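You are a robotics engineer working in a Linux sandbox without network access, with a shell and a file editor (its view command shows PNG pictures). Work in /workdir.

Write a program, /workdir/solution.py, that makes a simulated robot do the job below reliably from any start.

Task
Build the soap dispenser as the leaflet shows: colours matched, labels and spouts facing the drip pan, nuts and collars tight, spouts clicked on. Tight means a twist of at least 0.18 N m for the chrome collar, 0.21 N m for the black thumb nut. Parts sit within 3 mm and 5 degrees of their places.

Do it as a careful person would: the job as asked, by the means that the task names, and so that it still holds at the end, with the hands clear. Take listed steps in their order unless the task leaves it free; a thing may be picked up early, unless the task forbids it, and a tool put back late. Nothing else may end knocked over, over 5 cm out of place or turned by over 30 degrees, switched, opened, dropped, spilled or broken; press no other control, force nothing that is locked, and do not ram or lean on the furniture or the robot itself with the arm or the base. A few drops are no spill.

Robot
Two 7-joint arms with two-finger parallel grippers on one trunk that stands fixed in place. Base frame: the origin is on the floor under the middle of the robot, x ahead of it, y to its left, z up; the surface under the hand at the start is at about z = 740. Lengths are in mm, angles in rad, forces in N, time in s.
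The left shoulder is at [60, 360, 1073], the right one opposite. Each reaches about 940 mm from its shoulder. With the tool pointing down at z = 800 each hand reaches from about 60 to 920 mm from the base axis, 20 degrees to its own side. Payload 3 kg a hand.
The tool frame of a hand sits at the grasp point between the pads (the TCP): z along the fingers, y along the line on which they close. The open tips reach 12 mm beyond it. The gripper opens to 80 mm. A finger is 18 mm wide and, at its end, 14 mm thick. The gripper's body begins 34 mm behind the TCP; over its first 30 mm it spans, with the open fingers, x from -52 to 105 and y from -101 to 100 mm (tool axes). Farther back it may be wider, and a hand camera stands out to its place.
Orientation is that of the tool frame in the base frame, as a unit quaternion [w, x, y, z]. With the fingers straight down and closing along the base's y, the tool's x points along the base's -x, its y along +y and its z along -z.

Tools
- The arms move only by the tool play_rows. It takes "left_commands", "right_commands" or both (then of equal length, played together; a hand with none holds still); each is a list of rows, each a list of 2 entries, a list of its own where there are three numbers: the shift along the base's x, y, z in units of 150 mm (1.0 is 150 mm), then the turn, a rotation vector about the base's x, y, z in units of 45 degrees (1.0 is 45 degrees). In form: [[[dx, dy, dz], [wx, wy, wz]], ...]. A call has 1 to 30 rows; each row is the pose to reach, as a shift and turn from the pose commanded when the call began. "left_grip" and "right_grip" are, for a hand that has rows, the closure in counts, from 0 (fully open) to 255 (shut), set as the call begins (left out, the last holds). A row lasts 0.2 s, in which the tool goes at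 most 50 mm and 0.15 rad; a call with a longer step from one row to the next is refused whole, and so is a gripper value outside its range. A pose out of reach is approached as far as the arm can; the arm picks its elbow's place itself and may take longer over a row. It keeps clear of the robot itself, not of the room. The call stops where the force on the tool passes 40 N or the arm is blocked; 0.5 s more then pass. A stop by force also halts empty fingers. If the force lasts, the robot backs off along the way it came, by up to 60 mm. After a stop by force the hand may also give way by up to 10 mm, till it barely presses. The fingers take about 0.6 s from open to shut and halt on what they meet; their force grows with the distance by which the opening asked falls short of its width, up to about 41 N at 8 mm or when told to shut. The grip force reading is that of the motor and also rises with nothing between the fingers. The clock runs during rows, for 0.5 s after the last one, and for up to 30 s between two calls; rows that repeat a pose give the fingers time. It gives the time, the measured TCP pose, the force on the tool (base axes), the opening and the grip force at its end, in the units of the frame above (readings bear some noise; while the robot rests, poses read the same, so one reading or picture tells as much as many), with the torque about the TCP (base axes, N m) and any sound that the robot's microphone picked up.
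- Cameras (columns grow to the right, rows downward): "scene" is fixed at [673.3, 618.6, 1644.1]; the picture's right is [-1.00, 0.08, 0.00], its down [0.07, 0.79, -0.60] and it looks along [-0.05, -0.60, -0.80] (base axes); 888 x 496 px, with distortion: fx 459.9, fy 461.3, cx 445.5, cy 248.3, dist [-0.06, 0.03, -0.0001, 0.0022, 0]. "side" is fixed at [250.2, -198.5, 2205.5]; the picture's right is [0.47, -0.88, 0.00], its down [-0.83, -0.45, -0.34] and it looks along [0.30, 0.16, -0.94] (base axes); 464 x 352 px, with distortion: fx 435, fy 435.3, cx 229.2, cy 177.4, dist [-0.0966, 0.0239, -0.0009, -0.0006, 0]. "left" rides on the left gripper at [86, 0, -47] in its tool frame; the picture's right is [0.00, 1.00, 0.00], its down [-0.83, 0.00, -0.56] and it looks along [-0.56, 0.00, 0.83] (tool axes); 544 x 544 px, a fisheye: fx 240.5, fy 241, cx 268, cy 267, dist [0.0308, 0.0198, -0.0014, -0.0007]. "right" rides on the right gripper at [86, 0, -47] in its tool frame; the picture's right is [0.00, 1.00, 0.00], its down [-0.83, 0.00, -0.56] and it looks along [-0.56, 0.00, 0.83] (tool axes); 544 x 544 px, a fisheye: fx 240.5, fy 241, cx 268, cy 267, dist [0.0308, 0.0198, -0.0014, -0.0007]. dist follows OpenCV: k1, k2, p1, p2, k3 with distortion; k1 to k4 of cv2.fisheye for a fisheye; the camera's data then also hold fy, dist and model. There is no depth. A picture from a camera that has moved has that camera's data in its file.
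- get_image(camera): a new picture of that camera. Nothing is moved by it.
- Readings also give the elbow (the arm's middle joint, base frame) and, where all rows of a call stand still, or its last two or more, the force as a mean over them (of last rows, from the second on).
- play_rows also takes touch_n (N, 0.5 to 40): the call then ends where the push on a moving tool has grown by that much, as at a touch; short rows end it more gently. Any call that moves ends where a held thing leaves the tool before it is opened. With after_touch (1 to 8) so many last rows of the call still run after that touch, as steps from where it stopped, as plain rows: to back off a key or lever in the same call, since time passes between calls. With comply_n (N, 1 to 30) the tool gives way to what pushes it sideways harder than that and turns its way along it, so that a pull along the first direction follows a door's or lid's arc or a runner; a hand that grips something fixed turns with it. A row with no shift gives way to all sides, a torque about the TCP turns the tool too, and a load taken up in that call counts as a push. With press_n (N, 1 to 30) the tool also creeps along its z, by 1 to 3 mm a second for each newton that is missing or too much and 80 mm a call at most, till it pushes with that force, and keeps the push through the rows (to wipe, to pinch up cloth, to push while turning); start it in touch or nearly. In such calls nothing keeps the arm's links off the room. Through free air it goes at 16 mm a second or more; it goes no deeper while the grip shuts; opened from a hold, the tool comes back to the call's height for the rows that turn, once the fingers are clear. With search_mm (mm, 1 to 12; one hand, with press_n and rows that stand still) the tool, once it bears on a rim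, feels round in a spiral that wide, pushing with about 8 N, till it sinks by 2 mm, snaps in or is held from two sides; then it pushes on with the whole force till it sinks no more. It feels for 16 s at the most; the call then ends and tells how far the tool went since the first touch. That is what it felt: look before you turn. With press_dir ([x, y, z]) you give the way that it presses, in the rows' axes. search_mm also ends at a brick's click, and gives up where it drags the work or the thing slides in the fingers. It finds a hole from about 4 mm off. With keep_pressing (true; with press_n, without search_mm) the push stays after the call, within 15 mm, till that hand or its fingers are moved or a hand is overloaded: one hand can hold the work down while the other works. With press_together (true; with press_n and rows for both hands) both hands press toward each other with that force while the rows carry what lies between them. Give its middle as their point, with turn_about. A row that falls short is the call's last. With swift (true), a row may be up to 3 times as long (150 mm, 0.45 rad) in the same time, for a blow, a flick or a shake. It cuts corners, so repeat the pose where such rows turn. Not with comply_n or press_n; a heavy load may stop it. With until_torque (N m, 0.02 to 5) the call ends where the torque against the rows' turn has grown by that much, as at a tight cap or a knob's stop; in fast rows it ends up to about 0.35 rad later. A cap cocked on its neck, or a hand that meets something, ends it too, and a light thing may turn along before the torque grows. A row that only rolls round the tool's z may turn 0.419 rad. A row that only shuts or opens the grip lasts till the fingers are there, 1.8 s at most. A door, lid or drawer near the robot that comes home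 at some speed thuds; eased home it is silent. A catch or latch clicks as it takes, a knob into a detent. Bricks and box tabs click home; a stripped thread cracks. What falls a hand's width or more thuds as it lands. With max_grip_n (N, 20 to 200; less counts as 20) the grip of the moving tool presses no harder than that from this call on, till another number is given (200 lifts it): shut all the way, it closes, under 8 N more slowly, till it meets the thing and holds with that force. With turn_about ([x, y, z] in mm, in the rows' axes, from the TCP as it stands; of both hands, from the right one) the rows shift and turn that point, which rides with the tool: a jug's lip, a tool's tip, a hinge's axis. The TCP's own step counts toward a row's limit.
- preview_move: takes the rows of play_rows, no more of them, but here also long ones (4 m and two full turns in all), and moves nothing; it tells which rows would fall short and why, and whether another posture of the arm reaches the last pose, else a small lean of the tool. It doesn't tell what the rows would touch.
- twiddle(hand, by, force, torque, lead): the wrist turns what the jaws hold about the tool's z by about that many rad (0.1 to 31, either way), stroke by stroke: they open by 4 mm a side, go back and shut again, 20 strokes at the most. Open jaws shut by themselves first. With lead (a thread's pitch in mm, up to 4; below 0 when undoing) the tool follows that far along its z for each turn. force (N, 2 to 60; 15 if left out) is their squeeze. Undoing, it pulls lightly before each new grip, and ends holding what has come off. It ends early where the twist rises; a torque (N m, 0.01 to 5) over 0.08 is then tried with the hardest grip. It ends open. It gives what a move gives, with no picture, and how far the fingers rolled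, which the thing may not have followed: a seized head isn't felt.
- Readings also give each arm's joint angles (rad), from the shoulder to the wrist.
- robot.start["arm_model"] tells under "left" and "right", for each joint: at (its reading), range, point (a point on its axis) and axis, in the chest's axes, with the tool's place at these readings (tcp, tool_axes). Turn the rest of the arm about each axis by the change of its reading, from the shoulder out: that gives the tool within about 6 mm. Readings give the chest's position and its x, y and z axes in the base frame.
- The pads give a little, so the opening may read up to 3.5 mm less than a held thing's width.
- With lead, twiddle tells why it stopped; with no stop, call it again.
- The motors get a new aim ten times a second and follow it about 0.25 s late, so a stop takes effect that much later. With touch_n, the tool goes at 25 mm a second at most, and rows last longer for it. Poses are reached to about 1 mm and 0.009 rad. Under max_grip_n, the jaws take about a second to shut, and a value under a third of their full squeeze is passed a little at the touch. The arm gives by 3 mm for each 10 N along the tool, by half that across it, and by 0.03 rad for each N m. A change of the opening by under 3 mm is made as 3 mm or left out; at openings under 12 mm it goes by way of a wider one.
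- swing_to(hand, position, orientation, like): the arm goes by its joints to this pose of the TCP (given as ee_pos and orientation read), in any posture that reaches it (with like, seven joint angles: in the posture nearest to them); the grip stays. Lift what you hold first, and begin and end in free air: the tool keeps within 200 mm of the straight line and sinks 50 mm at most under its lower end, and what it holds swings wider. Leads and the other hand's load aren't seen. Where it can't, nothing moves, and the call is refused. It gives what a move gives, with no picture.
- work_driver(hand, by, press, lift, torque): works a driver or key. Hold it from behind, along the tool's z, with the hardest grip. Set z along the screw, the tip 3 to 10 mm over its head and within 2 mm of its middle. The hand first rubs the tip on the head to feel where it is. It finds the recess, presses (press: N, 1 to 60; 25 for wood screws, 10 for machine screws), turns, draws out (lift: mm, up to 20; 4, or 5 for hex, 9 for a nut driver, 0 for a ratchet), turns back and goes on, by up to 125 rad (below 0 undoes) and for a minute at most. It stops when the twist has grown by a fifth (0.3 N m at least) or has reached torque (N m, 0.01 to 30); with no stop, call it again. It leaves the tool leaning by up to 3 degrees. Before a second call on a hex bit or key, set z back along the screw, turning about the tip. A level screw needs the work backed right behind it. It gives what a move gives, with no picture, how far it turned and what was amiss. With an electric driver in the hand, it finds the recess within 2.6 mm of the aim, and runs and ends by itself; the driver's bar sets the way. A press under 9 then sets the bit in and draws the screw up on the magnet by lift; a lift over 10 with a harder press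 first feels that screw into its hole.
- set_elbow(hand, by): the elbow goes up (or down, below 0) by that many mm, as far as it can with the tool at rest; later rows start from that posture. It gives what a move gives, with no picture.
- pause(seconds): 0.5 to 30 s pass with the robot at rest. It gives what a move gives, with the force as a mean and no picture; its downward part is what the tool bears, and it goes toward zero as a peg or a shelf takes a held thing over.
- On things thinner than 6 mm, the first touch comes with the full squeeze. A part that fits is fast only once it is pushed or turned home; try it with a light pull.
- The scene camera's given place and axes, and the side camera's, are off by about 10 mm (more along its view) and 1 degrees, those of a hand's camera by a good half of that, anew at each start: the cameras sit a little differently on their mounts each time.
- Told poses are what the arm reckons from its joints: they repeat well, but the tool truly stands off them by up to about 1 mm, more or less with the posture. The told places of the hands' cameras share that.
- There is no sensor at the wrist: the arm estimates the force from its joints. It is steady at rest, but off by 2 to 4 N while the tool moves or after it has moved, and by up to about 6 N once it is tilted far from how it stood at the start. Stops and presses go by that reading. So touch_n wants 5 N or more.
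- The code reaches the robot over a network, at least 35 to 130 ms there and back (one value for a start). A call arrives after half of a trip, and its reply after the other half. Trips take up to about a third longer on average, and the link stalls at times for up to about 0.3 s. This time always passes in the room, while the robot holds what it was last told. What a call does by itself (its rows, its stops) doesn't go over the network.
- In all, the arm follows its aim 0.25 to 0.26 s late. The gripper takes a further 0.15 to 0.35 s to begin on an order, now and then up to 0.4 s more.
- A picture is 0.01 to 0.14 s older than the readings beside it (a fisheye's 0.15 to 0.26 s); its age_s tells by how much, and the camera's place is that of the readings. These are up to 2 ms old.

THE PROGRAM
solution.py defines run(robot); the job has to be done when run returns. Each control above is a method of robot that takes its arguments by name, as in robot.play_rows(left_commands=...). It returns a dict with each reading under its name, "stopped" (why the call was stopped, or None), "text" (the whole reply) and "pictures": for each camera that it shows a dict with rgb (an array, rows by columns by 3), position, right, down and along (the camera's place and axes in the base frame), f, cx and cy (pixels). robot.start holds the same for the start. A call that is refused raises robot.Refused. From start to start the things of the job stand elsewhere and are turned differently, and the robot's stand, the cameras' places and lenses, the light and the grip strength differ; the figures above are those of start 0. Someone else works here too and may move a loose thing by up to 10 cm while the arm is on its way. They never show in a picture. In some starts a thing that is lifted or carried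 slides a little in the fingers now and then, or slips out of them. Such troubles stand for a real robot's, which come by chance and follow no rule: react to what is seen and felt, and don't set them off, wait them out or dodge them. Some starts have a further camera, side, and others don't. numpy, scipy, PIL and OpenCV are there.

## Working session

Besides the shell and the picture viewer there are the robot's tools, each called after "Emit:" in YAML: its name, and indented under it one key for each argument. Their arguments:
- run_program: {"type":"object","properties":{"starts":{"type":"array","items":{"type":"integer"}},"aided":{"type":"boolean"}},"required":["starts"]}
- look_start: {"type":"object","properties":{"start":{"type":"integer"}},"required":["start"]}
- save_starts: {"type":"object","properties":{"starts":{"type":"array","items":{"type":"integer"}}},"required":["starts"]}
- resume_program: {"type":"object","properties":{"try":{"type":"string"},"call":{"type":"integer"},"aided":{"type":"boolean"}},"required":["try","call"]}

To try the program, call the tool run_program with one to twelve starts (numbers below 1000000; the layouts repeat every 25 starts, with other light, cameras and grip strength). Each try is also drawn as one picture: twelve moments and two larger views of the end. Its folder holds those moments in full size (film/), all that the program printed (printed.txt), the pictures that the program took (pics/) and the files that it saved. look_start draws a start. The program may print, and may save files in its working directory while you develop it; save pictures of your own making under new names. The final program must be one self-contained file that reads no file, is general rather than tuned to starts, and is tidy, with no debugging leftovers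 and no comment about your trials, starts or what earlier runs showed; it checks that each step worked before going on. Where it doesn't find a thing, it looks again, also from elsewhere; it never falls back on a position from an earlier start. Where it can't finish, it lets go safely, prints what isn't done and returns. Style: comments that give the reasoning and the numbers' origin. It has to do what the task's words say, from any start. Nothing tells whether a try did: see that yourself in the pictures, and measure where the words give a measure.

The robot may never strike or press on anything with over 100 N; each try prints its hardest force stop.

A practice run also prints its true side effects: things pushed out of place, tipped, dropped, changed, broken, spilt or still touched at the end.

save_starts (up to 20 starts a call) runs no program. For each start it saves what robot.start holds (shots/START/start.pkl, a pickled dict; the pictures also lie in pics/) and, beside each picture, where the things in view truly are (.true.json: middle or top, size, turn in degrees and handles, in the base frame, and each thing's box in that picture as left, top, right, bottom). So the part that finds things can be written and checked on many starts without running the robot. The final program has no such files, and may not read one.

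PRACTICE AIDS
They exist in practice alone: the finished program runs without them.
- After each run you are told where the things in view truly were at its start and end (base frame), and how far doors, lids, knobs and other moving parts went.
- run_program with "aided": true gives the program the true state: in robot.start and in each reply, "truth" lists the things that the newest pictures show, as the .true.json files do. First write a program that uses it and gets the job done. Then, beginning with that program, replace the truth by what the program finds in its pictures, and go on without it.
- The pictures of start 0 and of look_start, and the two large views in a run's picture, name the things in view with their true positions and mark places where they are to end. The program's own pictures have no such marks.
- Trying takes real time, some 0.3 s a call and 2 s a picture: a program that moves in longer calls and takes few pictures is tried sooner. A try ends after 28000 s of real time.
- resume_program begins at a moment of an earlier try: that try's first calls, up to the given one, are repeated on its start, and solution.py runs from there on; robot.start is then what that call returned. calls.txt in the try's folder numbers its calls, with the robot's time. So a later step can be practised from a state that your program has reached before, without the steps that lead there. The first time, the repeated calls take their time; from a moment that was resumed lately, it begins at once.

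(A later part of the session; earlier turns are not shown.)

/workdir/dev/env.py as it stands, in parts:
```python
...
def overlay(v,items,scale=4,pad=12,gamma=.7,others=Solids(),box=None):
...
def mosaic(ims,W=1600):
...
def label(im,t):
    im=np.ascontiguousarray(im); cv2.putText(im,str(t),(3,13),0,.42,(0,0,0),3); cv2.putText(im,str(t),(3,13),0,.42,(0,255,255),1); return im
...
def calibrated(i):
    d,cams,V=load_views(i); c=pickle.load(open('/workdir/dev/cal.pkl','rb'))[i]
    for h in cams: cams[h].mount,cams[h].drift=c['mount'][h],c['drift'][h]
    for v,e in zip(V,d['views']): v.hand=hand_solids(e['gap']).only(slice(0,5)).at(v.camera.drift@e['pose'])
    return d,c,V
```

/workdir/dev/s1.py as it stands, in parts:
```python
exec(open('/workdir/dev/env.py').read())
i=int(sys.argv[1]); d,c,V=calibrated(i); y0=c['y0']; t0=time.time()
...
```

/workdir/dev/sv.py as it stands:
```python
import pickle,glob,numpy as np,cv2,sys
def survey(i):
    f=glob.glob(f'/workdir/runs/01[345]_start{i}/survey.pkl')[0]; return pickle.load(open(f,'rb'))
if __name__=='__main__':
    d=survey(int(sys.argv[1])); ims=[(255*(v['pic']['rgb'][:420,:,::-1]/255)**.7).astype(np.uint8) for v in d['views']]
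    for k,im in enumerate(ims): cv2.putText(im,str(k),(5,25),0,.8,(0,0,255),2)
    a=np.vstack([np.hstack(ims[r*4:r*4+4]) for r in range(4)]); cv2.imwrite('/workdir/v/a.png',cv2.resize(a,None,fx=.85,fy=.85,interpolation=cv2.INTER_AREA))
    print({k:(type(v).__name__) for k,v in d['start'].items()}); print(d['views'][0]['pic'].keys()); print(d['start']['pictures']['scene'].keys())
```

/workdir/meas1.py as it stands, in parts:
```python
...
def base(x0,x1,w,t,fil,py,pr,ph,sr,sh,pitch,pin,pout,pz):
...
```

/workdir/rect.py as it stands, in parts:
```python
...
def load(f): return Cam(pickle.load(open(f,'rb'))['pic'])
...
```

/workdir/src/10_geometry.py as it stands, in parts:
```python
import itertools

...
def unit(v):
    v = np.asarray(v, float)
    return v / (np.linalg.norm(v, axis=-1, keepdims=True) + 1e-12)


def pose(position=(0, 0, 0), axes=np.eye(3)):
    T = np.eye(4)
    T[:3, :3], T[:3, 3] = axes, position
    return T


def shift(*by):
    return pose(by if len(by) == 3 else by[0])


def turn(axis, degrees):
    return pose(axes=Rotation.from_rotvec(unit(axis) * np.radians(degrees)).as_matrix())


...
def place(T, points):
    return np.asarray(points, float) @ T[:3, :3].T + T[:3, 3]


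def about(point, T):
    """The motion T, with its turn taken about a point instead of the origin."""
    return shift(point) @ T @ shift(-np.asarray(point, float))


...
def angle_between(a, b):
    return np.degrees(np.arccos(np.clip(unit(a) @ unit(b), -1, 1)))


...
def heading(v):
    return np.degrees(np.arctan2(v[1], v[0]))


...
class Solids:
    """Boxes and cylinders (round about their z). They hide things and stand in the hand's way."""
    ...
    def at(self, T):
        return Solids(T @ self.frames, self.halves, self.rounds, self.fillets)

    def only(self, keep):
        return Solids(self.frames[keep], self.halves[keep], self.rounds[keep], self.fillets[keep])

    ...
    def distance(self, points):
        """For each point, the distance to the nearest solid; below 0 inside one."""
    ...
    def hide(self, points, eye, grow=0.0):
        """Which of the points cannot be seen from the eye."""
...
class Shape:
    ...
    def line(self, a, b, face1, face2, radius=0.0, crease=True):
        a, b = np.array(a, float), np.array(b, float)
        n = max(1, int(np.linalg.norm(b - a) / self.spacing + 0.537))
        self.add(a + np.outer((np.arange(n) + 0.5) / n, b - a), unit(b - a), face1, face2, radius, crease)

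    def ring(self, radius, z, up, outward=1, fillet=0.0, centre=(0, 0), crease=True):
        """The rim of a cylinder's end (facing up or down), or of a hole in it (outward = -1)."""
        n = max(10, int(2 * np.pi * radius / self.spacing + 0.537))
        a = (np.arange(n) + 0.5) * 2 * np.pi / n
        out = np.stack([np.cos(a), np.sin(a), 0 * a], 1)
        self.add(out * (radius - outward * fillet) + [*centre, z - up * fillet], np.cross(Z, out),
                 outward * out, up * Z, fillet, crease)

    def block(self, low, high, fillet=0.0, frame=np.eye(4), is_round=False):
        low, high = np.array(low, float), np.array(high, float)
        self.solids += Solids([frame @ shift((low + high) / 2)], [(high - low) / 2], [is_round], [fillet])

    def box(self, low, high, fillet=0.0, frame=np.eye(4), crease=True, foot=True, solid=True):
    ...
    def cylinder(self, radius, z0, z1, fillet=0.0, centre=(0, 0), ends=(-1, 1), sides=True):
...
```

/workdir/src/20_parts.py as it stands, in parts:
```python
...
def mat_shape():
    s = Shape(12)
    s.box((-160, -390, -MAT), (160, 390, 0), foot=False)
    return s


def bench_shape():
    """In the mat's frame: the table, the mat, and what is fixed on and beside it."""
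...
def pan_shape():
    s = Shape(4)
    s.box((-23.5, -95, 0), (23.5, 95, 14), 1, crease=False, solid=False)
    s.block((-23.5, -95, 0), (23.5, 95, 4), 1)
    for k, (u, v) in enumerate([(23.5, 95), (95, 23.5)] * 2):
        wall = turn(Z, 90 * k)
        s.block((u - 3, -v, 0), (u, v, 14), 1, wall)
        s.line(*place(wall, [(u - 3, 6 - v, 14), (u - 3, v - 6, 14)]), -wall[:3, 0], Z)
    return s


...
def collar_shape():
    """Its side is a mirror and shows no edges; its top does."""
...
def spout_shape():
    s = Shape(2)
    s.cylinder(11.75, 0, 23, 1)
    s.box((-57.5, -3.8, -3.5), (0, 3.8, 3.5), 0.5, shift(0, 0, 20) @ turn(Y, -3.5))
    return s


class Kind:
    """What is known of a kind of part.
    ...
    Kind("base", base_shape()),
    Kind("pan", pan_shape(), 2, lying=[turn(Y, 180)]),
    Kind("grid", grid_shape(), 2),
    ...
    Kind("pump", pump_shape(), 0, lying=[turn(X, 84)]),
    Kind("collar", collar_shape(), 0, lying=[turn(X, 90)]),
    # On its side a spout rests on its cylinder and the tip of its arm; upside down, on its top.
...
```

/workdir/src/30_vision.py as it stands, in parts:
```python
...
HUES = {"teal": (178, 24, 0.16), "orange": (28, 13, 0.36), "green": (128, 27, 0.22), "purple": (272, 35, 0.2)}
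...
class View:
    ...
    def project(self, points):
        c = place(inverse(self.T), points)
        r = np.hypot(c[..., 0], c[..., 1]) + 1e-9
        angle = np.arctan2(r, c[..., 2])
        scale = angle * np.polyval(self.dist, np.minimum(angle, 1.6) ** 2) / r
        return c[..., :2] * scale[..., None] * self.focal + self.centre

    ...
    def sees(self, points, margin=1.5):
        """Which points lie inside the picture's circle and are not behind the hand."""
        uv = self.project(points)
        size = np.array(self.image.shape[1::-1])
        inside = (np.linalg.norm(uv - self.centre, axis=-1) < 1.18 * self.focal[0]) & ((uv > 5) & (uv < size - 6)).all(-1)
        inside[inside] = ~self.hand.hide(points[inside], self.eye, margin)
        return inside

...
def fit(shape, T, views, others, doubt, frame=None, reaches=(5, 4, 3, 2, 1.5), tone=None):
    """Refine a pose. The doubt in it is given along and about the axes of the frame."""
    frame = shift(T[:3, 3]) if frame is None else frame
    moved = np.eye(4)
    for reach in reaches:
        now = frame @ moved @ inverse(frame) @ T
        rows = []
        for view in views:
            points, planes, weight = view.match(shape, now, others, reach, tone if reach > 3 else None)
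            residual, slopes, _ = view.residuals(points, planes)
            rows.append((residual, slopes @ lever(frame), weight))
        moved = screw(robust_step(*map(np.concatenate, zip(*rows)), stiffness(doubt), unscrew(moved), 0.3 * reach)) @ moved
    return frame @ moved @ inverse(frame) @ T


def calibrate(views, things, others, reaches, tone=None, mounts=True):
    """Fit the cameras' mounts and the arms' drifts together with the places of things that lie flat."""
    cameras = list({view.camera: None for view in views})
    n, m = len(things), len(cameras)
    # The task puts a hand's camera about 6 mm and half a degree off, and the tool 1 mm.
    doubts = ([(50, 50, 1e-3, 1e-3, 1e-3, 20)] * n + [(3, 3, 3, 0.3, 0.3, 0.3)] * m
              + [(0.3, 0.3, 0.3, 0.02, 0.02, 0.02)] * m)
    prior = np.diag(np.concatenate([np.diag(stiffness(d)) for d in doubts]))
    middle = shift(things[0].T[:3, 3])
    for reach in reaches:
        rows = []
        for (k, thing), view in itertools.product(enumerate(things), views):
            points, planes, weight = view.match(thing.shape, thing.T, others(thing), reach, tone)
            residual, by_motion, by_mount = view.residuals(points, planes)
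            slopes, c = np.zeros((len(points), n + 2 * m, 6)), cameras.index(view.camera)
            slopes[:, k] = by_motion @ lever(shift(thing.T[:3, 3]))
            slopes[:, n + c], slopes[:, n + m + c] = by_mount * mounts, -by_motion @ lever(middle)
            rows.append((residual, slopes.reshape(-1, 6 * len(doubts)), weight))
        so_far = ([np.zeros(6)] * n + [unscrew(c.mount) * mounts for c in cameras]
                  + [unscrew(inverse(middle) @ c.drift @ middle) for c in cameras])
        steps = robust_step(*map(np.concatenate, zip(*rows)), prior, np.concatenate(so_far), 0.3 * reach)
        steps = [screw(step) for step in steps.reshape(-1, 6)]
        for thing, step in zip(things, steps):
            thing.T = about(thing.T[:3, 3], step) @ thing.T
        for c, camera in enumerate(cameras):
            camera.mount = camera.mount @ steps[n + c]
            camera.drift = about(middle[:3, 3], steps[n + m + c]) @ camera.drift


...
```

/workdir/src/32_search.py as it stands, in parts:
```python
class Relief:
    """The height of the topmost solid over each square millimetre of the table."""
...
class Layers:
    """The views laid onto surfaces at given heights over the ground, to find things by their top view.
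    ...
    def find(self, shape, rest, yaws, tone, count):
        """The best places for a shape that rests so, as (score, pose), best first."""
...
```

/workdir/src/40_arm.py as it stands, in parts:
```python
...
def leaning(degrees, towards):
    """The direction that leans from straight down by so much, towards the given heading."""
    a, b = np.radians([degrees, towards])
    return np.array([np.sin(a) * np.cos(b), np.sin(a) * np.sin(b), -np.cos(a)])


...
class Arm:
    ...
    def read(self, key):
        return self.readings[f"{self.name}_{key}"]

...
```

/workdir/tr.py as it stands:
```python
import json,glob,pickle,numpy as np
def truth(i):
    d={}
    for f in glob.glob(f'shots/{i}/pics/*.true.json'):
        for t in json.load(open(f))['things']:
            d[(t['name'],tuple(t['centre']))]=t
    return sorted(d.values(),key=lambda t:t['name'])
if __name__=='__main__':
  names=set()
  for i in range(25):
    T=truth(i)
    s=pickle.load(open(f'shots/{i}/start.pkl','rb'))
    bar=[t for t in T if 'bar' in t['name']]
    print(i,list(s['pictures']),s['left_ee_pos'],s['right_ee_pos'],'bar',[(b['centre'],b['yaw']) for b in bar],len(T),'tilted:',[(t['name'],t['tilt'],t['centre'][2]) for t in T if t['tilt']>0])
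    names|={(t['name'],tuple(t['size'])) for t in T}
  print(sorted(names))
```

```bash
cd /workdir && cat > src/34_world.py <<'E'


# --------------------------------------------------------------------------------------------
# The robot's picture of the bench: which part is where.
# --------------------------------------------------------------------------------------------

# Doubts for fit(), in mm and degrees along and about x, y and z.
FLAT = (6, 6, 0.1, 0.05, 0.05, 8)          # it lies flat and may only have slid
FREE = (6, 6, 4, 6, 6, 8)
SEEN = 0.3                                 # the evidence above which a thing counts as seen


class Part:
    def __init__(self, kind, colour=None, y=0.0):
        self.kind, self.shape, self.y = KINDS[kind], KINDS[kind].shape, y
        self.tone = colour or self.kind.tone
        self.name = f"{colour} {kind}" if colour else kind
        self.T = None                      # its pose; None while that isn't known
        self.last = None                   # where it was last known to be
        self.placed = False

    @property
    def middle(self):
        return place(self.T, self.kind.middle)

    @property
    def solids(self):
        return self.shape.solids.at(self.T)


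class World:
    def __init__(self):
        self.mat = types.SimpleNamespace(shape=mat_shape(), T=None)
        self.bench = bench_shape().solids
        self.leaflet, self.base, self.pan, self.grid, self.bar = map(Part, ("leaflet", "base", "pan", "grid", "bar"))
        self.tiles, self.flasks, self.spouts = ([Part(kind, colour, y) for colour, y in POCKETS.items()]
                                                for kind in ("tile", "flask", "spout"))
        self.pumps, self.collars = ([Part(kind) for _ in POCKETS] for kind in ("pump", "collar"))
        self.nuts = [Part("nut"), Part("nut")]
        # In the order in which they are looked for: what is easy to tell comes first.
        self.parts = [self.base, self.bar, self.leaflet, *self.tiles, *self.pumps, *self.flasks, self.pan,
                      self.grid, *self.spouts, *self.nuts, *self.collars]
        self.reliefs = {}

    def known(self, *without):
        return [part for part in self.parts if part.T is not None and part not in without]

    def solids(self, *without):
        return sum((part.solids for part in self.known(*without)), self.bench.at(self.mat.T))

    def relief(self, *without):
        """The relief of all that is known; that of the bench and the last one made are kept."""
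        key = b"".join(part.T.tobytes() for part in self.known(*without))
        if self.reliefs.get("key") != key:
            if self.reliefs.get("mat") is not self.mat.T:
                self.reliefs.update(mat=self.mat.T, bench=Relief(self.bench.at(self.mat.T)))
            loose = sum((part.solids for part in self.known(*without)), Solids())
            self.reliefs.update(key=key, all=Relief(loose, self.reliefs["bench"]))
        return self.reliefs["all"]

    def best_views(self, part, T, views, count=6):
        """The views that show a part at this pose largest."""
        others, points = self.solids(part), place(T, part.shape.edges[::len(part.shape.edges) // 12 + 1, :3])
        worth = [(view.sees(points) & ~others.hide(points, view.eye, -1)).mean()
                 / np.linalg.norm(points.mean(0) - view.eye) ** 2 for view in views]
        return [views[k] for k in np.argsort(worth)[::-1][:count] if worth[k] > 0.1 * max(worth)]

    def evidence(self, part, T, views, others):
        """From 0 for nothing to 1 for every edge in its place; and how much of it was in view."""
        agreement, weight = np.sum([(0, 0)] + [view.evidence(part.shape, T, others, part.tone) for view in views], axis=0)
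        return agreement / (weight + 3), weight

    def examine(self, part, T, views, ground=None):
        """Fit a part from a first guess; on uneven ground also as leaning. Gives (evidence, pose)."""
        views, others = self.best_views(part, T, views), self.solids(part)
        if not views:
            return 0.0, T
        guesses = [(T, FLAT, 0.0)]
        if ground:
            skin = place(T, part.kind.skin)
            middle = place(T, part.kind.middle)
            around = middle + (skin - middle) * 1.15
            heights = np.minimum(ground(around), skin[:, 2].min() + 25)
            if np.ptp(heights) > 3:
                downhill = unit(np.linalg.lstsq(np.c_[around[:, :2] - middle[:2], heights * 0 + 1], -heights)[0] * [1, 1, 0])
                top = np.r_[middle[:2], skin[:, 2].max()]
                # It leans with one side on the lower ground and rests on a step somewhere under it.
                for share in (1e3, 1.0, 0.6):
                    angle = np.degrees(np.arctan2(MAT, share * np.ptp(skin @ downhill)))
                    leant = about(top, turn(np.cross(Z, downhill), angle)) @ T
                    guesses.append((shift(0, 0, -self.clearance(part, leant, ground)) @ leant, FREE, 0.02))
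        results = []
        for guess, doubt, cost in guesses:
            found = fit(part.shape, guess, views, others, doubt, shift(place(guess, part.kind.middle)))
            if ground and doubt is FREE:
                cost += 0.03 * max(abs(self.clearance(part, found, ground)) - 2, 0)      # nothing floats
            results.append((self.evidence(part, found, views, others)[0] - cost, found))
        return max(results, key=lambda result: result[0])

    @staticmethod
    def clearance(part, T, ground):
        """How far a part is above the ground; a few points may overlap a step by a fit's error."""
        skin = place(T, part.kind.skin)
        return np.percentile(skin[:, 2] - ground(skin), 2)

    def search(self, parts, views, low, high):
        """Look for lost parts between two corners (x, y); those that are found get their pose."""
        relief = self.relief()
        level = cv2.morphologyEx(relief.z, cv2.MORPH_OPEN, np.ones((11, 11)))     # nothing rests on thin walls
        floor = Relief(Solids())
        floor.z[:] = np.maximum(level, TABLE)
        layers = Layers(views, low, high, floor.at)
        for part in parts:
            seeds = []
            for k, rest in enumerate(part.kind.rests):
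                if k == 0 and part.kind.name in ("tile", "pump"):                 # these can't stand alone
                    continue
                span = 360 if k else 360 / part.kind.looks if part.kind.looks else 1
                # The turn between two tries moves the part's end by under two cells.
                yaws = np.arange(0, span, min(200 / part.kind.radius, 12))
                seeds += [(score, k, T) for score, T in layers.find(part.shape, rest, yaws, part.tone, 12)]
            others, results, tried = self.solids(part), [], []
            for score, k, T in sorted(seeds, key=lambda seed: -seed[0]):
                if tried.count(k) < (4 if k == 0 else 2) and not self.collides(part, T, 6):
                    tried.append(k)
                    evidence, T = self.examine(part, T, views, floor.at)
                    if not self.collides(part, T, 2.5):
                        results.append((evidence, k, T))
            results.sort(key=lambda result: -result[0])
            self.results = results
            if results and results[0][0] > SEEN:
                part.T = results[0][2]

    def collides(self, part, T, depth):
        """Whether a part at this pose would be inside another, or over the table's edge."""
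        others = sum((other.solids for other in self.known(part)), self.bench.at(self.mat.T).only(slice(2, None)))
        skin = place(T, part.kind.skin[::len(part.kind.skin) // 150 + 1])
        on_table = self.bench.at(self.mat.T).only([0]).distance(np.r_[skin.mean(0)[:2], TABLE - 1][None])[0] < 0
        return not on_table or (others.distance(skin) < depth - 2.5 - 1.2).mean() > 0.02 * depth
E
sed -i 's/^import itertools$/import itertools\nimport types/' src/10_geometry.py
cat > dev/s2.py <<'E'
exec(open('/workdir/dev/env.py').read())
from tr import truth
def build(i,show=None):
    d,c,V=calibrated(i); y0=c['y0']; t0=time.time(); w=World(); w.mat.T=c['mat']; w.base.T=c['base']; w.bar.T=c['bar']; M=c['mat']; txt=[]
    L=Layers(V,(900,y0-420),(1150,y0+420),lambda p:740+0*p[...,0]); f=L.find(w.leaflet.shape,np.eye(4),np.arange(-16,17,1.),None,4)
    e,w.leaflet.T=max([w.examine(w.leaflet,T,V) for s,T in f],key=lambda r:r[0]); txt.append('leaf %.2f %s %.0f'%(e,(w.leaflet.T[:2,3]-[0,y0]).round(),heading(w.leaflet.T[:3,0])))
    for p,y in zip(w.tiles,(345,205,275)): e,p.T=w.examine(p,M@shift(-120,y,0),V); txt.append('t%.2f'%e)
    for p,y in zip(w.pumps,(-230,-285,-340)): e,p.T=w.examine(p,M@shift(110,y,94),V); txt.append('p%.2f'%e)
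    tru=truth(i); ims=[]
    class Spy(list):
        def __iter__(s):
            for p in list.__iter__(s):
                yield p
                r=w.results
                if not r: txt.append(p.name+' NONE'); continue
                e,k,T=r[0]; m=place(T,p.kind.middle); alt=[x for x in r[1:] if np.linalg.norm(place(x[2],p.kind.middle)-m)>25]; same=[x for x in r[1:] if x[1]!=k and np.linalg.norm(place(x[2],p.kind.middle)-m)<=25]
                tt=[np.linalg.norm(np.array(t['centre'])-m) for t in tru if p.name.split()[-1] in t['name'] and (p.tone not in POCKETS or p.tone in t['name'])]
                tilt=angle_between(T[:3,2],Z)
                txt.append('%s%s %.2f/%.2f/%.2f%s%s%s'%((p.tone or '')[:1],p.kind.name[:3],e,same[0][0] if same else 0,alt[0][0] if alt else 0,' r%d'%k if k else '',' t%.0f'%tilt if tilt>1 else '',' d%.0f'%min(tt) if tt and 2.5<min(tt) else ''))
                vs=w.best_views(p,T,V,1)
                if vs: ims.append(label(overlay(vs[0],[(p.shape,T)],122,pad=6,others=w.solids(p)),'%.2f'%e))
    w.search(Spy([p for p in w.parts if p.T is None]),V,(545,y0-570),(1010,y0+570))
    print(i,'%.0fs'%(time.time()-t0),' | '.join(txt),flush=True)
    return w,np.hstack([cv2.copyMakeBorder(x[:122,:122],0,124-min(122,x.shape[0]),0,124-min(122,x.shape[1]),0) for x in ims]+[np.zeros((124,124,3),np.uint8)]*(13-len(ims)))
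if __name__=='__main__':
    for i in map(int,sys.argv[1:]):
        w,im=build(i); cv2.imwrite(f'v/d{i}.png',label(im,'       #%d'%i)); pickle.dump([p.T for p in w.parts],open(f'dev/w{i}.pkl','wb'))
E
export OMP_NUM_THREADS=1; (python dev/s2.py 0 1 2 3 > v/o1.txt 2>&1 & python dev/s2.py 7 9 16 22 > v/o2.txt 2>&1; wait); cat v/o1.txt v/o2.txt; python -c "
import cv2,numpy as np
cv2.imwrite('v/a.png',np.vstack([cv2.imread(f'v/d{i}.png') for i in (0,1,2,3,7,9,16,22)]))"
```

```text
0 18s leaf 0.49 [972.  70.] -6 | t0.58 | t0.74 | t0.58 | p0.65 | p0.66 | p0.65 | gfla 0.58/0.00/0.09 | ofla 0.69/0.00/0.12 | pfla 0.62/0.00/0.11 | pan 0.91/0.89/0.54 r1 t180 | gri 0.53/0.00/0.33 t1 d3 | gspo 0.68/0.38/0.16 r1 t90 | ospo 0.75/0.63/0.28 | pspo 0.66/0.59/0.26 | bnut 0.47/0.16/0.45 | bnut 0.45/0.24/0.13 | col 0.82/0.00/0.74 | col 0.74/0.00/0.74 | col 0.74/0.00/0.00 d88
1 18s leaf 0.52 [972.  46.] -1 | t0.63 | t0.68 | t0.68 | p0.63 | p0.65 | p0.66 | gfla 0.69/0.00/0.09 | ofla 0.79/0.00/0.11 | pfla 0.69/0.00/0.11 | pan 0.90/0.90/0.48 r1 t180 | gri 0.63/0.00/0.29 | gspo 0.57/0.55/0.35 | ospo 0.73/0.68/0.29 | pspo 0.62/0.51/0.28 | bnut 0.71/0.39/0.61 | bnut 0.61/0.21/0.18 | col 0.79/0.00/0.79 | col 0.79/0.00/0.72 | col 0.72/0.00/0.00 t18 d215
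2 18s leaf 0.51 [958.  90.] -9 | t0.62 | t0.73 | t0.68 | p0.65 | p0.64 | p0.67 | gfla 0.66/0.00/0.06 | ofla 0.76/0.00/0.11 | pfla 0.67/0.00/0.12 | pan 0.86/0.85/0.43 | gri 0.76/0.00/0.31 | gspo 0.53/0.48/0.25 | ospo 0.73/0.68/0.28 | pspo 0.54/0.50/0.23 | bnut 0.57/0.35/0.54 | bnut 0.54/0.18/0.13 | col 0.83/0.00/0.82 r1 t90 d197 | col 0.82/0.00/0.75 | col 0.75/0.00/0.63
3 20s leaf 0.45 [947. -80.] 3 | t0.48 | t0.66 | t0.57 | p0.63 | p0.66 | p0.66 | gfla 0.57/0.00/0.07 | ofla 0.74/0.00/0.10 | pfla 0.62/0.00/0.09 | pan 0.85/0.68/0.48 r1 t179 | gri 0.66/0.00/0.35 | gspo 0.58/0.45/0.32 | ospo 0.76/0.71/0.30 r3 t180 | pspo 0.65/0.55/0.24 | bnut 0.58/0.31/0.53 | bnut 0.53/0.36/0.08 t4 | col 0.79/0.00/0.77 r1 t90 d341 | col 0.77/0.00/0.73 | col 0.73/0.00/0.67
7 20s leaf 0.40 [954.  83.] 2 | t0.58 | t0.68 | t0.65 | p0.56 | p0.58 | p0.58 | gfla 0.66/0.00/0.14 | ofla 0.72/0.00/0.06 r1 t90 | pfla 0.65/0.00/0.09 | pan 0.89/0.83/0.50 r1 t180 | gri 0.52/0.00/0.32 t5 | gspo 0.47/0.41/0.14 | ospo 0.69/0.67/0.26 | pspo 0.54/0.40/0.18 | bnut 0.59/0.30/0.41 | bnut 0.41/0.20/0.10 | col 0.83/0.00/0.75 | col 0.75/0.00/0.70 | col 0.70/0.00/0.00 d58
9 19s leaf 0.47 [945. 135.] -2 | t0.60 | t0.60 | t0.58 | p0.62 | p0.63 | p0.63 | gfla 0.69/0.00/0.09 | ofla 0.74/0.00/0.11 | pfla 0.64/0.00/0.13 | pan 0.91/0.71/0.53 r1 t180 | gri 0.68/0.00/0.33 | gspo 0.68/0.44/0.19 r1 t90 | ospo 0.72/0.66/0.28 | pspo 0.65/0.54/0.23 | bnut 0.68/0.34/0.57 | bnut 0.57/0.30/0.12 t5 | col 0.83/0.00/0.82 | col 0.82/0.00/0.81 d133 | col 0.81/0.00/0.50
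16 19s leaf 0.28 [945. -19.] 7 | t0.52 | t0.72 | t0.68 | p0.58 | p0.59 | p0.59 | gfla 0.63/0.00/0.11 | ofla 0.75/0.00/0.10 | pfla 0.31/0.11/0.16 d13 | pan 0.90/0.87/0.50 r1 t180 | gri 0.68/0.00/0.29 | gspo 0.39/0.27/0.16 t21 | ospo 0.70/0.66/0.28 | pspo 0.50/0.45/0.21 | bnut 0.66/0.35/0.57 | bnut 0.57/0.32/0.14 | col 0.81/0.00/0.80 | col 0.80/0.00/0.71 | col 0.71/0.00/0.00 d172
22 18s leaf 0.32 [961. -27.] 10 | t0.61 | t0.71 | t0.65 | p0.65 | p0.68 | p0.64 | gfla 0.65/0.00/0.09 | ofla 0.76/0.00/0.14 | pfla 0.65/0.00/0.09 | pan 0.89/0.69/0.57 r1 t180 | gri 0.65/0.00/0.33 | gspo 0.55/0.50/0.18 r3 t168 d4 | ospo 0.77/0.77/0.28 | pspo 0.63/0.55/0.25 | bnut 0.50/0.25/0.43 | bnut 0.43/0.27/0.05 r1 t90 | col 0.81/0.00/0.78 | col 0.78/0.00/0.77 | col 0.77/0.00/0.00 d103
```

View /workdir/v/a.png

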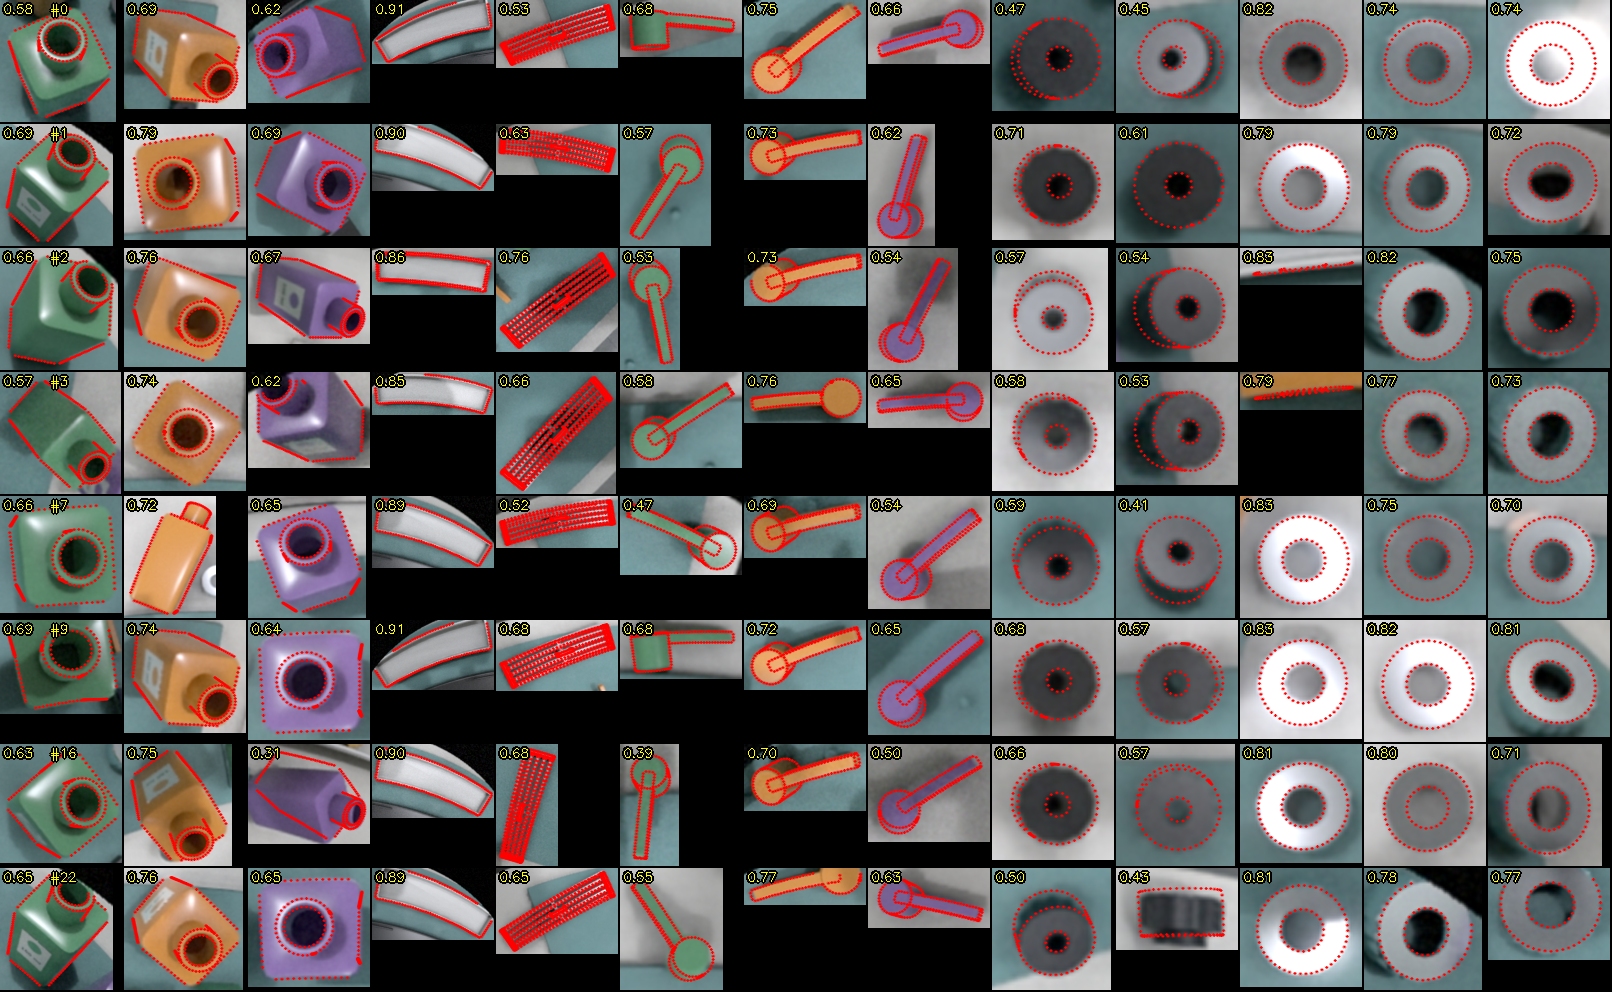

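```bash
cd /workdir && cat > dev/s3.py <<'E'
exec(open('/workdir/dev/env.py').read())
def world(i):
    d,c,V=calibrated(i); w=World(); w.mat.T=c['mat']
    for p,T in zip(w.parts,pickle.load(open(f'dev/w{i}.pkl','rb'))): p.T=T
    return w,V
def raw(v,p,size):
    uv=v.project(place(p.T,p.kind.skin)); lo=np.maximum(uv.min(0)-6,0).astype(int); hi=(uv.max(0)+6).astype(int); im=(255*np.clip(v.image[lo[1]:hi[1],lo[0]:hi[0],::-1]/255,0,1)**.7).astype(np.uint8); s=size/max(hi-lo); return cv2.resize(im,None,fx=s,fy=s,interpolation=cv2.INTER_CUBIC)
if __name__=='__main__':
    ims=[]
    for i,k in((0,0),(0,1),(16,0),(22,0)):
        w,V=world(i); p=w.spouts[k]
        for v in w.best_views(p,p.T,V,7): ims.append(raw(v,p,200))
    for i in(0,9,16,22):
        w,V=world(i); ims.append(overlay(V[1],[(w.leaflet.shape,w.leaflet.T)],1.0,box=(80,230,450,420)))
    cv2.imwrite('v/a.png',mosaic(ims,1500))
E
python dev/s3.py; python - <<'E'
import sys; sys.path.insert(0,'/workdir')
import os; os.chdir('/workdir')
from tr import truth
for i in (0,9,16,22): print([(t['name'],t['centre'],t['size'],t['tilt'],t['yaw']) for t in truth(i) if 'green spout' in t['name'] or (i==16 and 'purple f' in t['name'])])
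E
```

```text
[('green spout', [576.0, -377.0, 749.0], [24.0, 70.0, 23.0], 90, -104.0)]
[('green spout', [678.0, -420.0, 749.0], [24.0, 70.0, 23.0], 90, 11.0)]
[('green spout', [806.0, -442.0, 764.0], [24.0, 70.0, 23.0], 22, 174.0), ('purple flask', [939.0, 312.0, 799.0], [48.0, 48.0, 111.0], 16, 37.0)]
[('green spout', [739.0, -374.0, 751.0], [24.0, 70.0, 23.0], 20, 31.0)]
```

View /workdir/v/a.png

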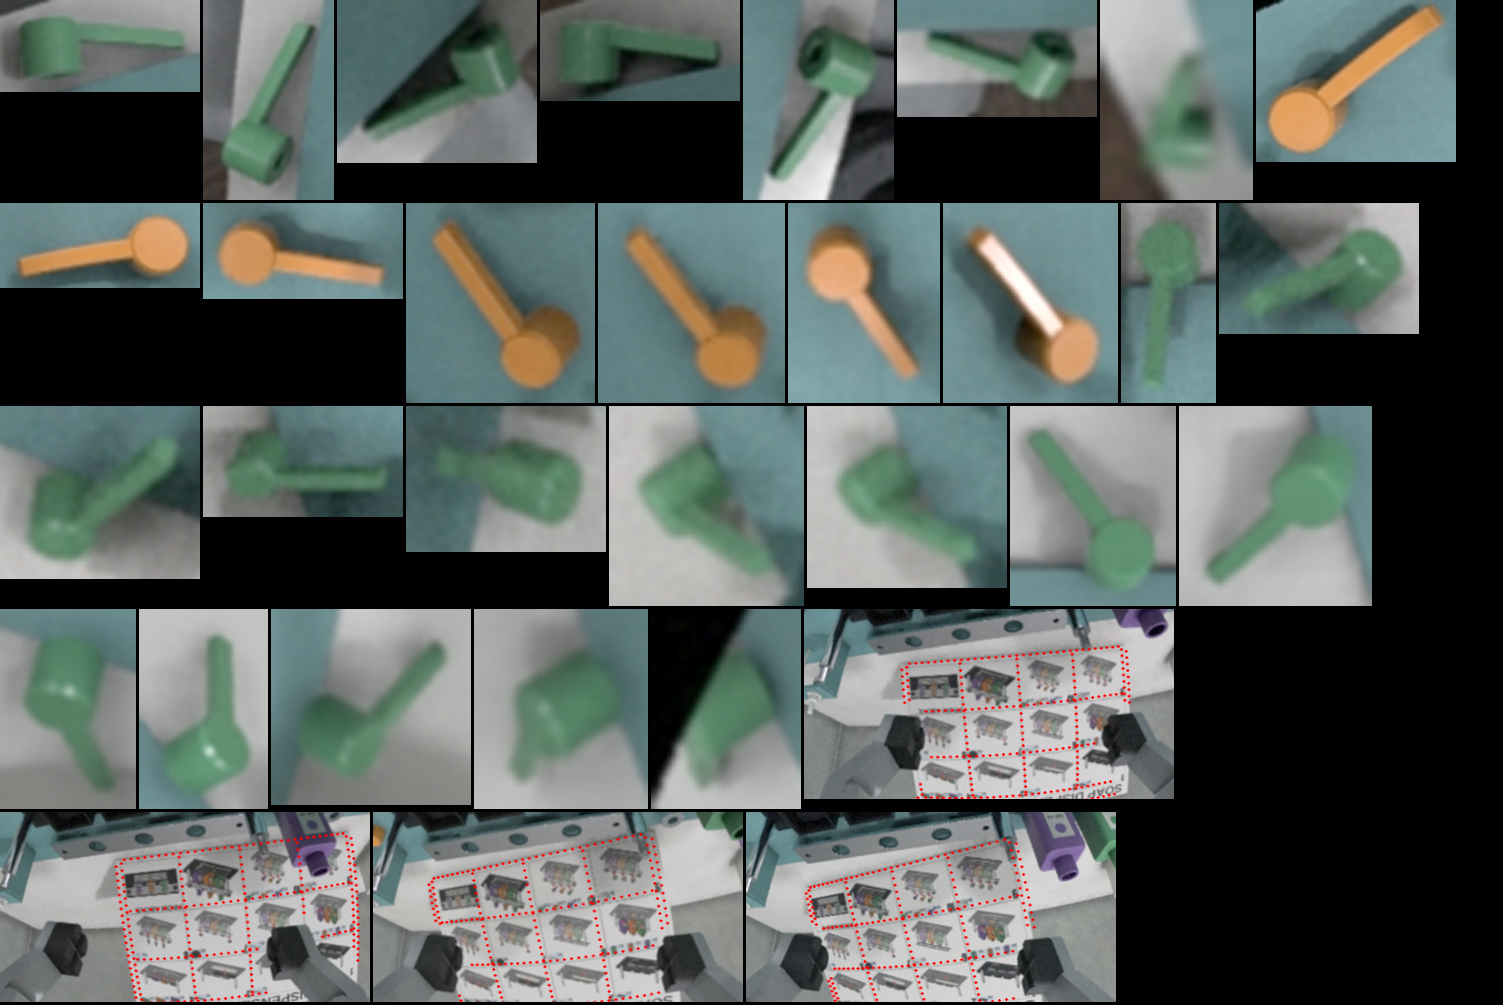

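```bash
cd /workdir && python - <<'E'
s=open('src/20_parts.py').read()
s=s.replace('''    s.cylinder(11.75, 0, 23, 1)
    s.box((-57.5, -3.8, -3.5), (0, 3.8, 3.5), 0.5, shift(0, 0, 20) @ turn(Y, -3.5))
''','''    s.cylinder(11.75, 0, 23, 1)
    s.ring(4.5, 0, -1, -1)
    s.box((-57.5, -3.8, -3.5), (-10, 3.8, 3.5), 0.5, shift(0, 0, 18.6) @ turn(Y, -3.5), crease=False)
''')
s=s.replace('Kind("pan", pan_shape(), 2, lying=[turn(Y, 180)])','Kind("pan", pan_shape(), 2)').replace('Kind("collar", collar_shape(), 0, lying=[turn(X, 90)])','Kind("collar", collar_shape(), 0)')
open('src/20_parts.py','w').write(s)
s=open('src/34_world.py').read()
s=s.replace('''            found = fit(part.shape, guess, views, others, doubt, shift(place(guess, part.kind.middle)))
''','''            found = guess
            if part.tone in HUES:          # the edge of a colour is found from farther off
                found = fit(part.shape, found, views, others, doubt, shift(place(found, part.kind.middle)), (14, 10, 7), part.tone)
            found = fit(part.shape, found, views, others, doubt, shift(place(found, part.kind.middle)))
''')
s=s.replace("results.append((evidence, k, T))","results.append((evidence - 0.05 * (1 - T[2, 2]), k, T))      # upright is likeliest")
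s=s.replace("for share in (1e3, 1.0, 0.6):","for share in (1e3, 1.0, 0.6):")
open('src/34_world.py','w').write(s)
s=open('src/30_vision.py').read()
s=s.replace("reach, tone if reach > 3 else None)","reach, tone)"); open('src/30_vision.py','w').write(s)
s=open('dev/s2.py').read()
s=s.replace("txt.append('t%.2f'%e)","txt+=['t%.2f'%e]*int(e<.5)").replace("txt.append('p%.2f'%e)","txt+=['p%.2f'%e]*int(e<.5)").replace("'leaf %.2f %s %.0f'%(e,(w.leaflet.T[:2,3]-[0,y0]).round(),heading(w.leaflet.T[:3,0]))","'leaf %.2f'%e")
s=s.replace("txt.append('%s%s %.2f/","if e<.5 or k or tilt>1 or (same and e-same[0][0]<.05) or (tt and 2.5<min(tt)<40) or (p in (w.nuts[1],w.collars[2]) and alt and alt[0][0]>.25): txt.append('%s%s %.2f/")
open('dev/s2.py','w').write(s)
E
cat > dev/all.sh <<'E'
export OMP_NUM_THREADS=1; cd /workdir; (python dev/s2.py $(seq 0 12) > v/o1.txt 2>&1 & python dev/s2.py $(seq 13 24) > v/o2.txt 2>&1; wait); cat v/o1.txt v/o2.txt
E
bash dev/all.sh
```

```text
0 19s leaf 0.49 | gri 0.53/0.00/0.33 t1 d3 | gspo 0.60/0.41/0.22 r1 t90 | bnut 0.47/0.11/0.45 | bnut 0.45/0.18/0.13
1 19s leaf 0.52 | col 0.72/0.00/0.00 t18 d215
2 19s leaf 0.51 | col 0.62/0.00/0.00 t30 d170
3 21s leaf 0.45 | t0.48 | pan 0.68/0.00/0.48 d3 | bnut 0.53/0.28/0.08 t4
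4 19s leaf 0.44 | pfla 0.63/0.00/0.14 t10 | pan 0.69/0.00/0.50 d3 | gri 0.55/0.00/0.33 d3 | col 0.62/0.00/0.00 t20 d147
5 18s leaf 0.40 | pan 0.69/0.00/0.52 d3 | gri 0.60/0.00/0.31 d3 | col 0.66/0.00/0.26
6 22s leaf 0.34 | p0.50 | gspo 0.38/0.30/0.19 | pspo 0.49/0.38/0.23
7 21s leaf 0.40 | ofla 0.67/0.00/0.09 r1 t90 | pan 0.83/0.00/0.50 d3 | gri 0.52/0.00/0.32 t5 | gspo 0.47/0.27/0.19 | bnut 0.41/0.15/0.10
8 23s leaf 0.44 | pan 0.72/0.00/0.48 d4 | bnut 0.58/0.24/0.15 t10 | col 0.71/0.00/0.00 t19 d77
9 19s leaf 0.47 | pan 0.71/0.00/0.53 d3 | gspo 0.61/0.43/0.27 r1 t90 | bnut 0.57/0.28/0.12 t5
10 22s leaf 0.45 | gspo 0.35/0.20/0.00 t20 | bnut 0.47/0.29/0.17 | col 0.66/0.00/0.00 t20
11 22s leaf 0.48 | pan 0.84/0.00/0.51 d7 | pspo 0.64/0.40/0.31 t4 | bnut 0.54/0.23/0.13 t4 | col 0.69/0.00/0.24 t26
12 20s leaf 0.42 | pfla 0.41/0.00/0.06 t13 d5 | gri 0.54/0.00/0.33 t15 d3 | gspo 0.48/0.27/0.21 | pspo 0.42/0.30/0.17 r2 t90 | bnut 0.42/0.12/0.12
13 19s leaf 0.48 | pfla 0.61/0.00/0.07 t12 | col 0.67/0.00/0.00 t29
14 18s leaf 0.44 | t0.48 | bnut 0.49/0.14/0.49 | bnut 0.49/0.21/0.11
15 20s leaf 0.28 | t0.49 | t0.49 | pan 0.73/0.00/0.47 d3 | gri 0.66/0.00/0.34 t3 | bnut 0.45/0.23/0.17
16 20s leaf 0.28 | pfla 0.69/0.00/0.17 t16 | gspo 0.42/0.22/0.23 t23
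17 20s leaf 0.43 | t0.44 | pfla 0.67/0.00/0.25 t13 | pan 0.67/0.00/0.48 d4 | gri 0.41/0.00/0.23 t6 | gspo 0.48/0.22/0.17 | bnut 0.49/0.17/0.14 | col 0.77/0.00/0.00 t2
18 22s leaf 0.11 | bnut 0.53/0.25/0.45 t4 | bnut 0.45/0.14/0.19 | col 0.69/0.00/0.00 t22
19 21s leaf 0.47 | pan 0.73/0.00/0.51 d3 | pspo 0.64/0.43/0.23 r1 t90 | bnut 0.47/0.20/0.18 t4
20 19s leaf 0.54 | pan 0.75/0.00/0.58 d3 | bnut 0.57/0.22/0.52 t5
21 18s leaf 0.43 | pfla 0.62/0.00/0.04 t12 | pan 0.69/0.00/0.50 d4 | col 0.69/0.00/0.00 t19
22 20s leaf 0.32 | pan 0.69/0.00/0.57 d3 | gspo 0.58/0.39/0.28 t24 | bnut 0.50/0.20/0.38 | bnut 0.38/0.27/0.05 r1 t90
23 22s leaf 0.44 | t0.44 | t0.43 | pan 0.71/0.00/0.53 d5 | gri 0.40/0.00/0.37 d15 | gspo 0.69/0.42/0.30 t1 | bnut 0.49/0.28/0.38 | bnut 0.38/0.15/0.12
24 20s leaf 0.21 | pan 0.73/0.00/0.45 t18 d7 | gspo 0.65/0.42/0.35 t2 | col 0.66/0.00/0.00 t20 d197
```

```bash
cd /workdir && python - <<'E'
s=open('src/20_parts.py').read()
s=s.replace('''        wall = turn(Z, 90 * k)
        s.block((u - 3, -v, 0), (u, v, 14), 1, wall)
        s.line(*place(wall, [(u - 3, 6 - v, 14), (u - 3, v - 6, 14)]), -wall[:3, 0], Z)
''','''        s.block((u - 3, -v, 0), (u, v, 14), 1, turn(Z, 90 * k))
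''')
open('src/20_parts.py','w').write(s)
E
cat > dev/s4.py <<'E'
exec(open('/workdir/dev/s3.py').read().split("if __name__")[0])
ims=[]
for a in sys.argv[1:]:
    i,n=a.split(':'); w,V=world(int(i)); p=[p for p in w.parts if p.name.replace(' ','_')==n][-1]
    for v in w.best_views(p,p.T,V,4): ims.append(label(overlay(v,[(p.shape,p.T)],370 if n in('grid','pan','leaflet') else 180,others=w.solids(p),pad=18),a))
cv2.imwrite('v/a.png',mosaic(ims,1500))
E
python dev/s4.py 23:grid 17:grid 24:pan 18:leaflet 10:green_spout 12:purple_flask 6:green_spout 12:purple_spout
```

```text
(no output)
```

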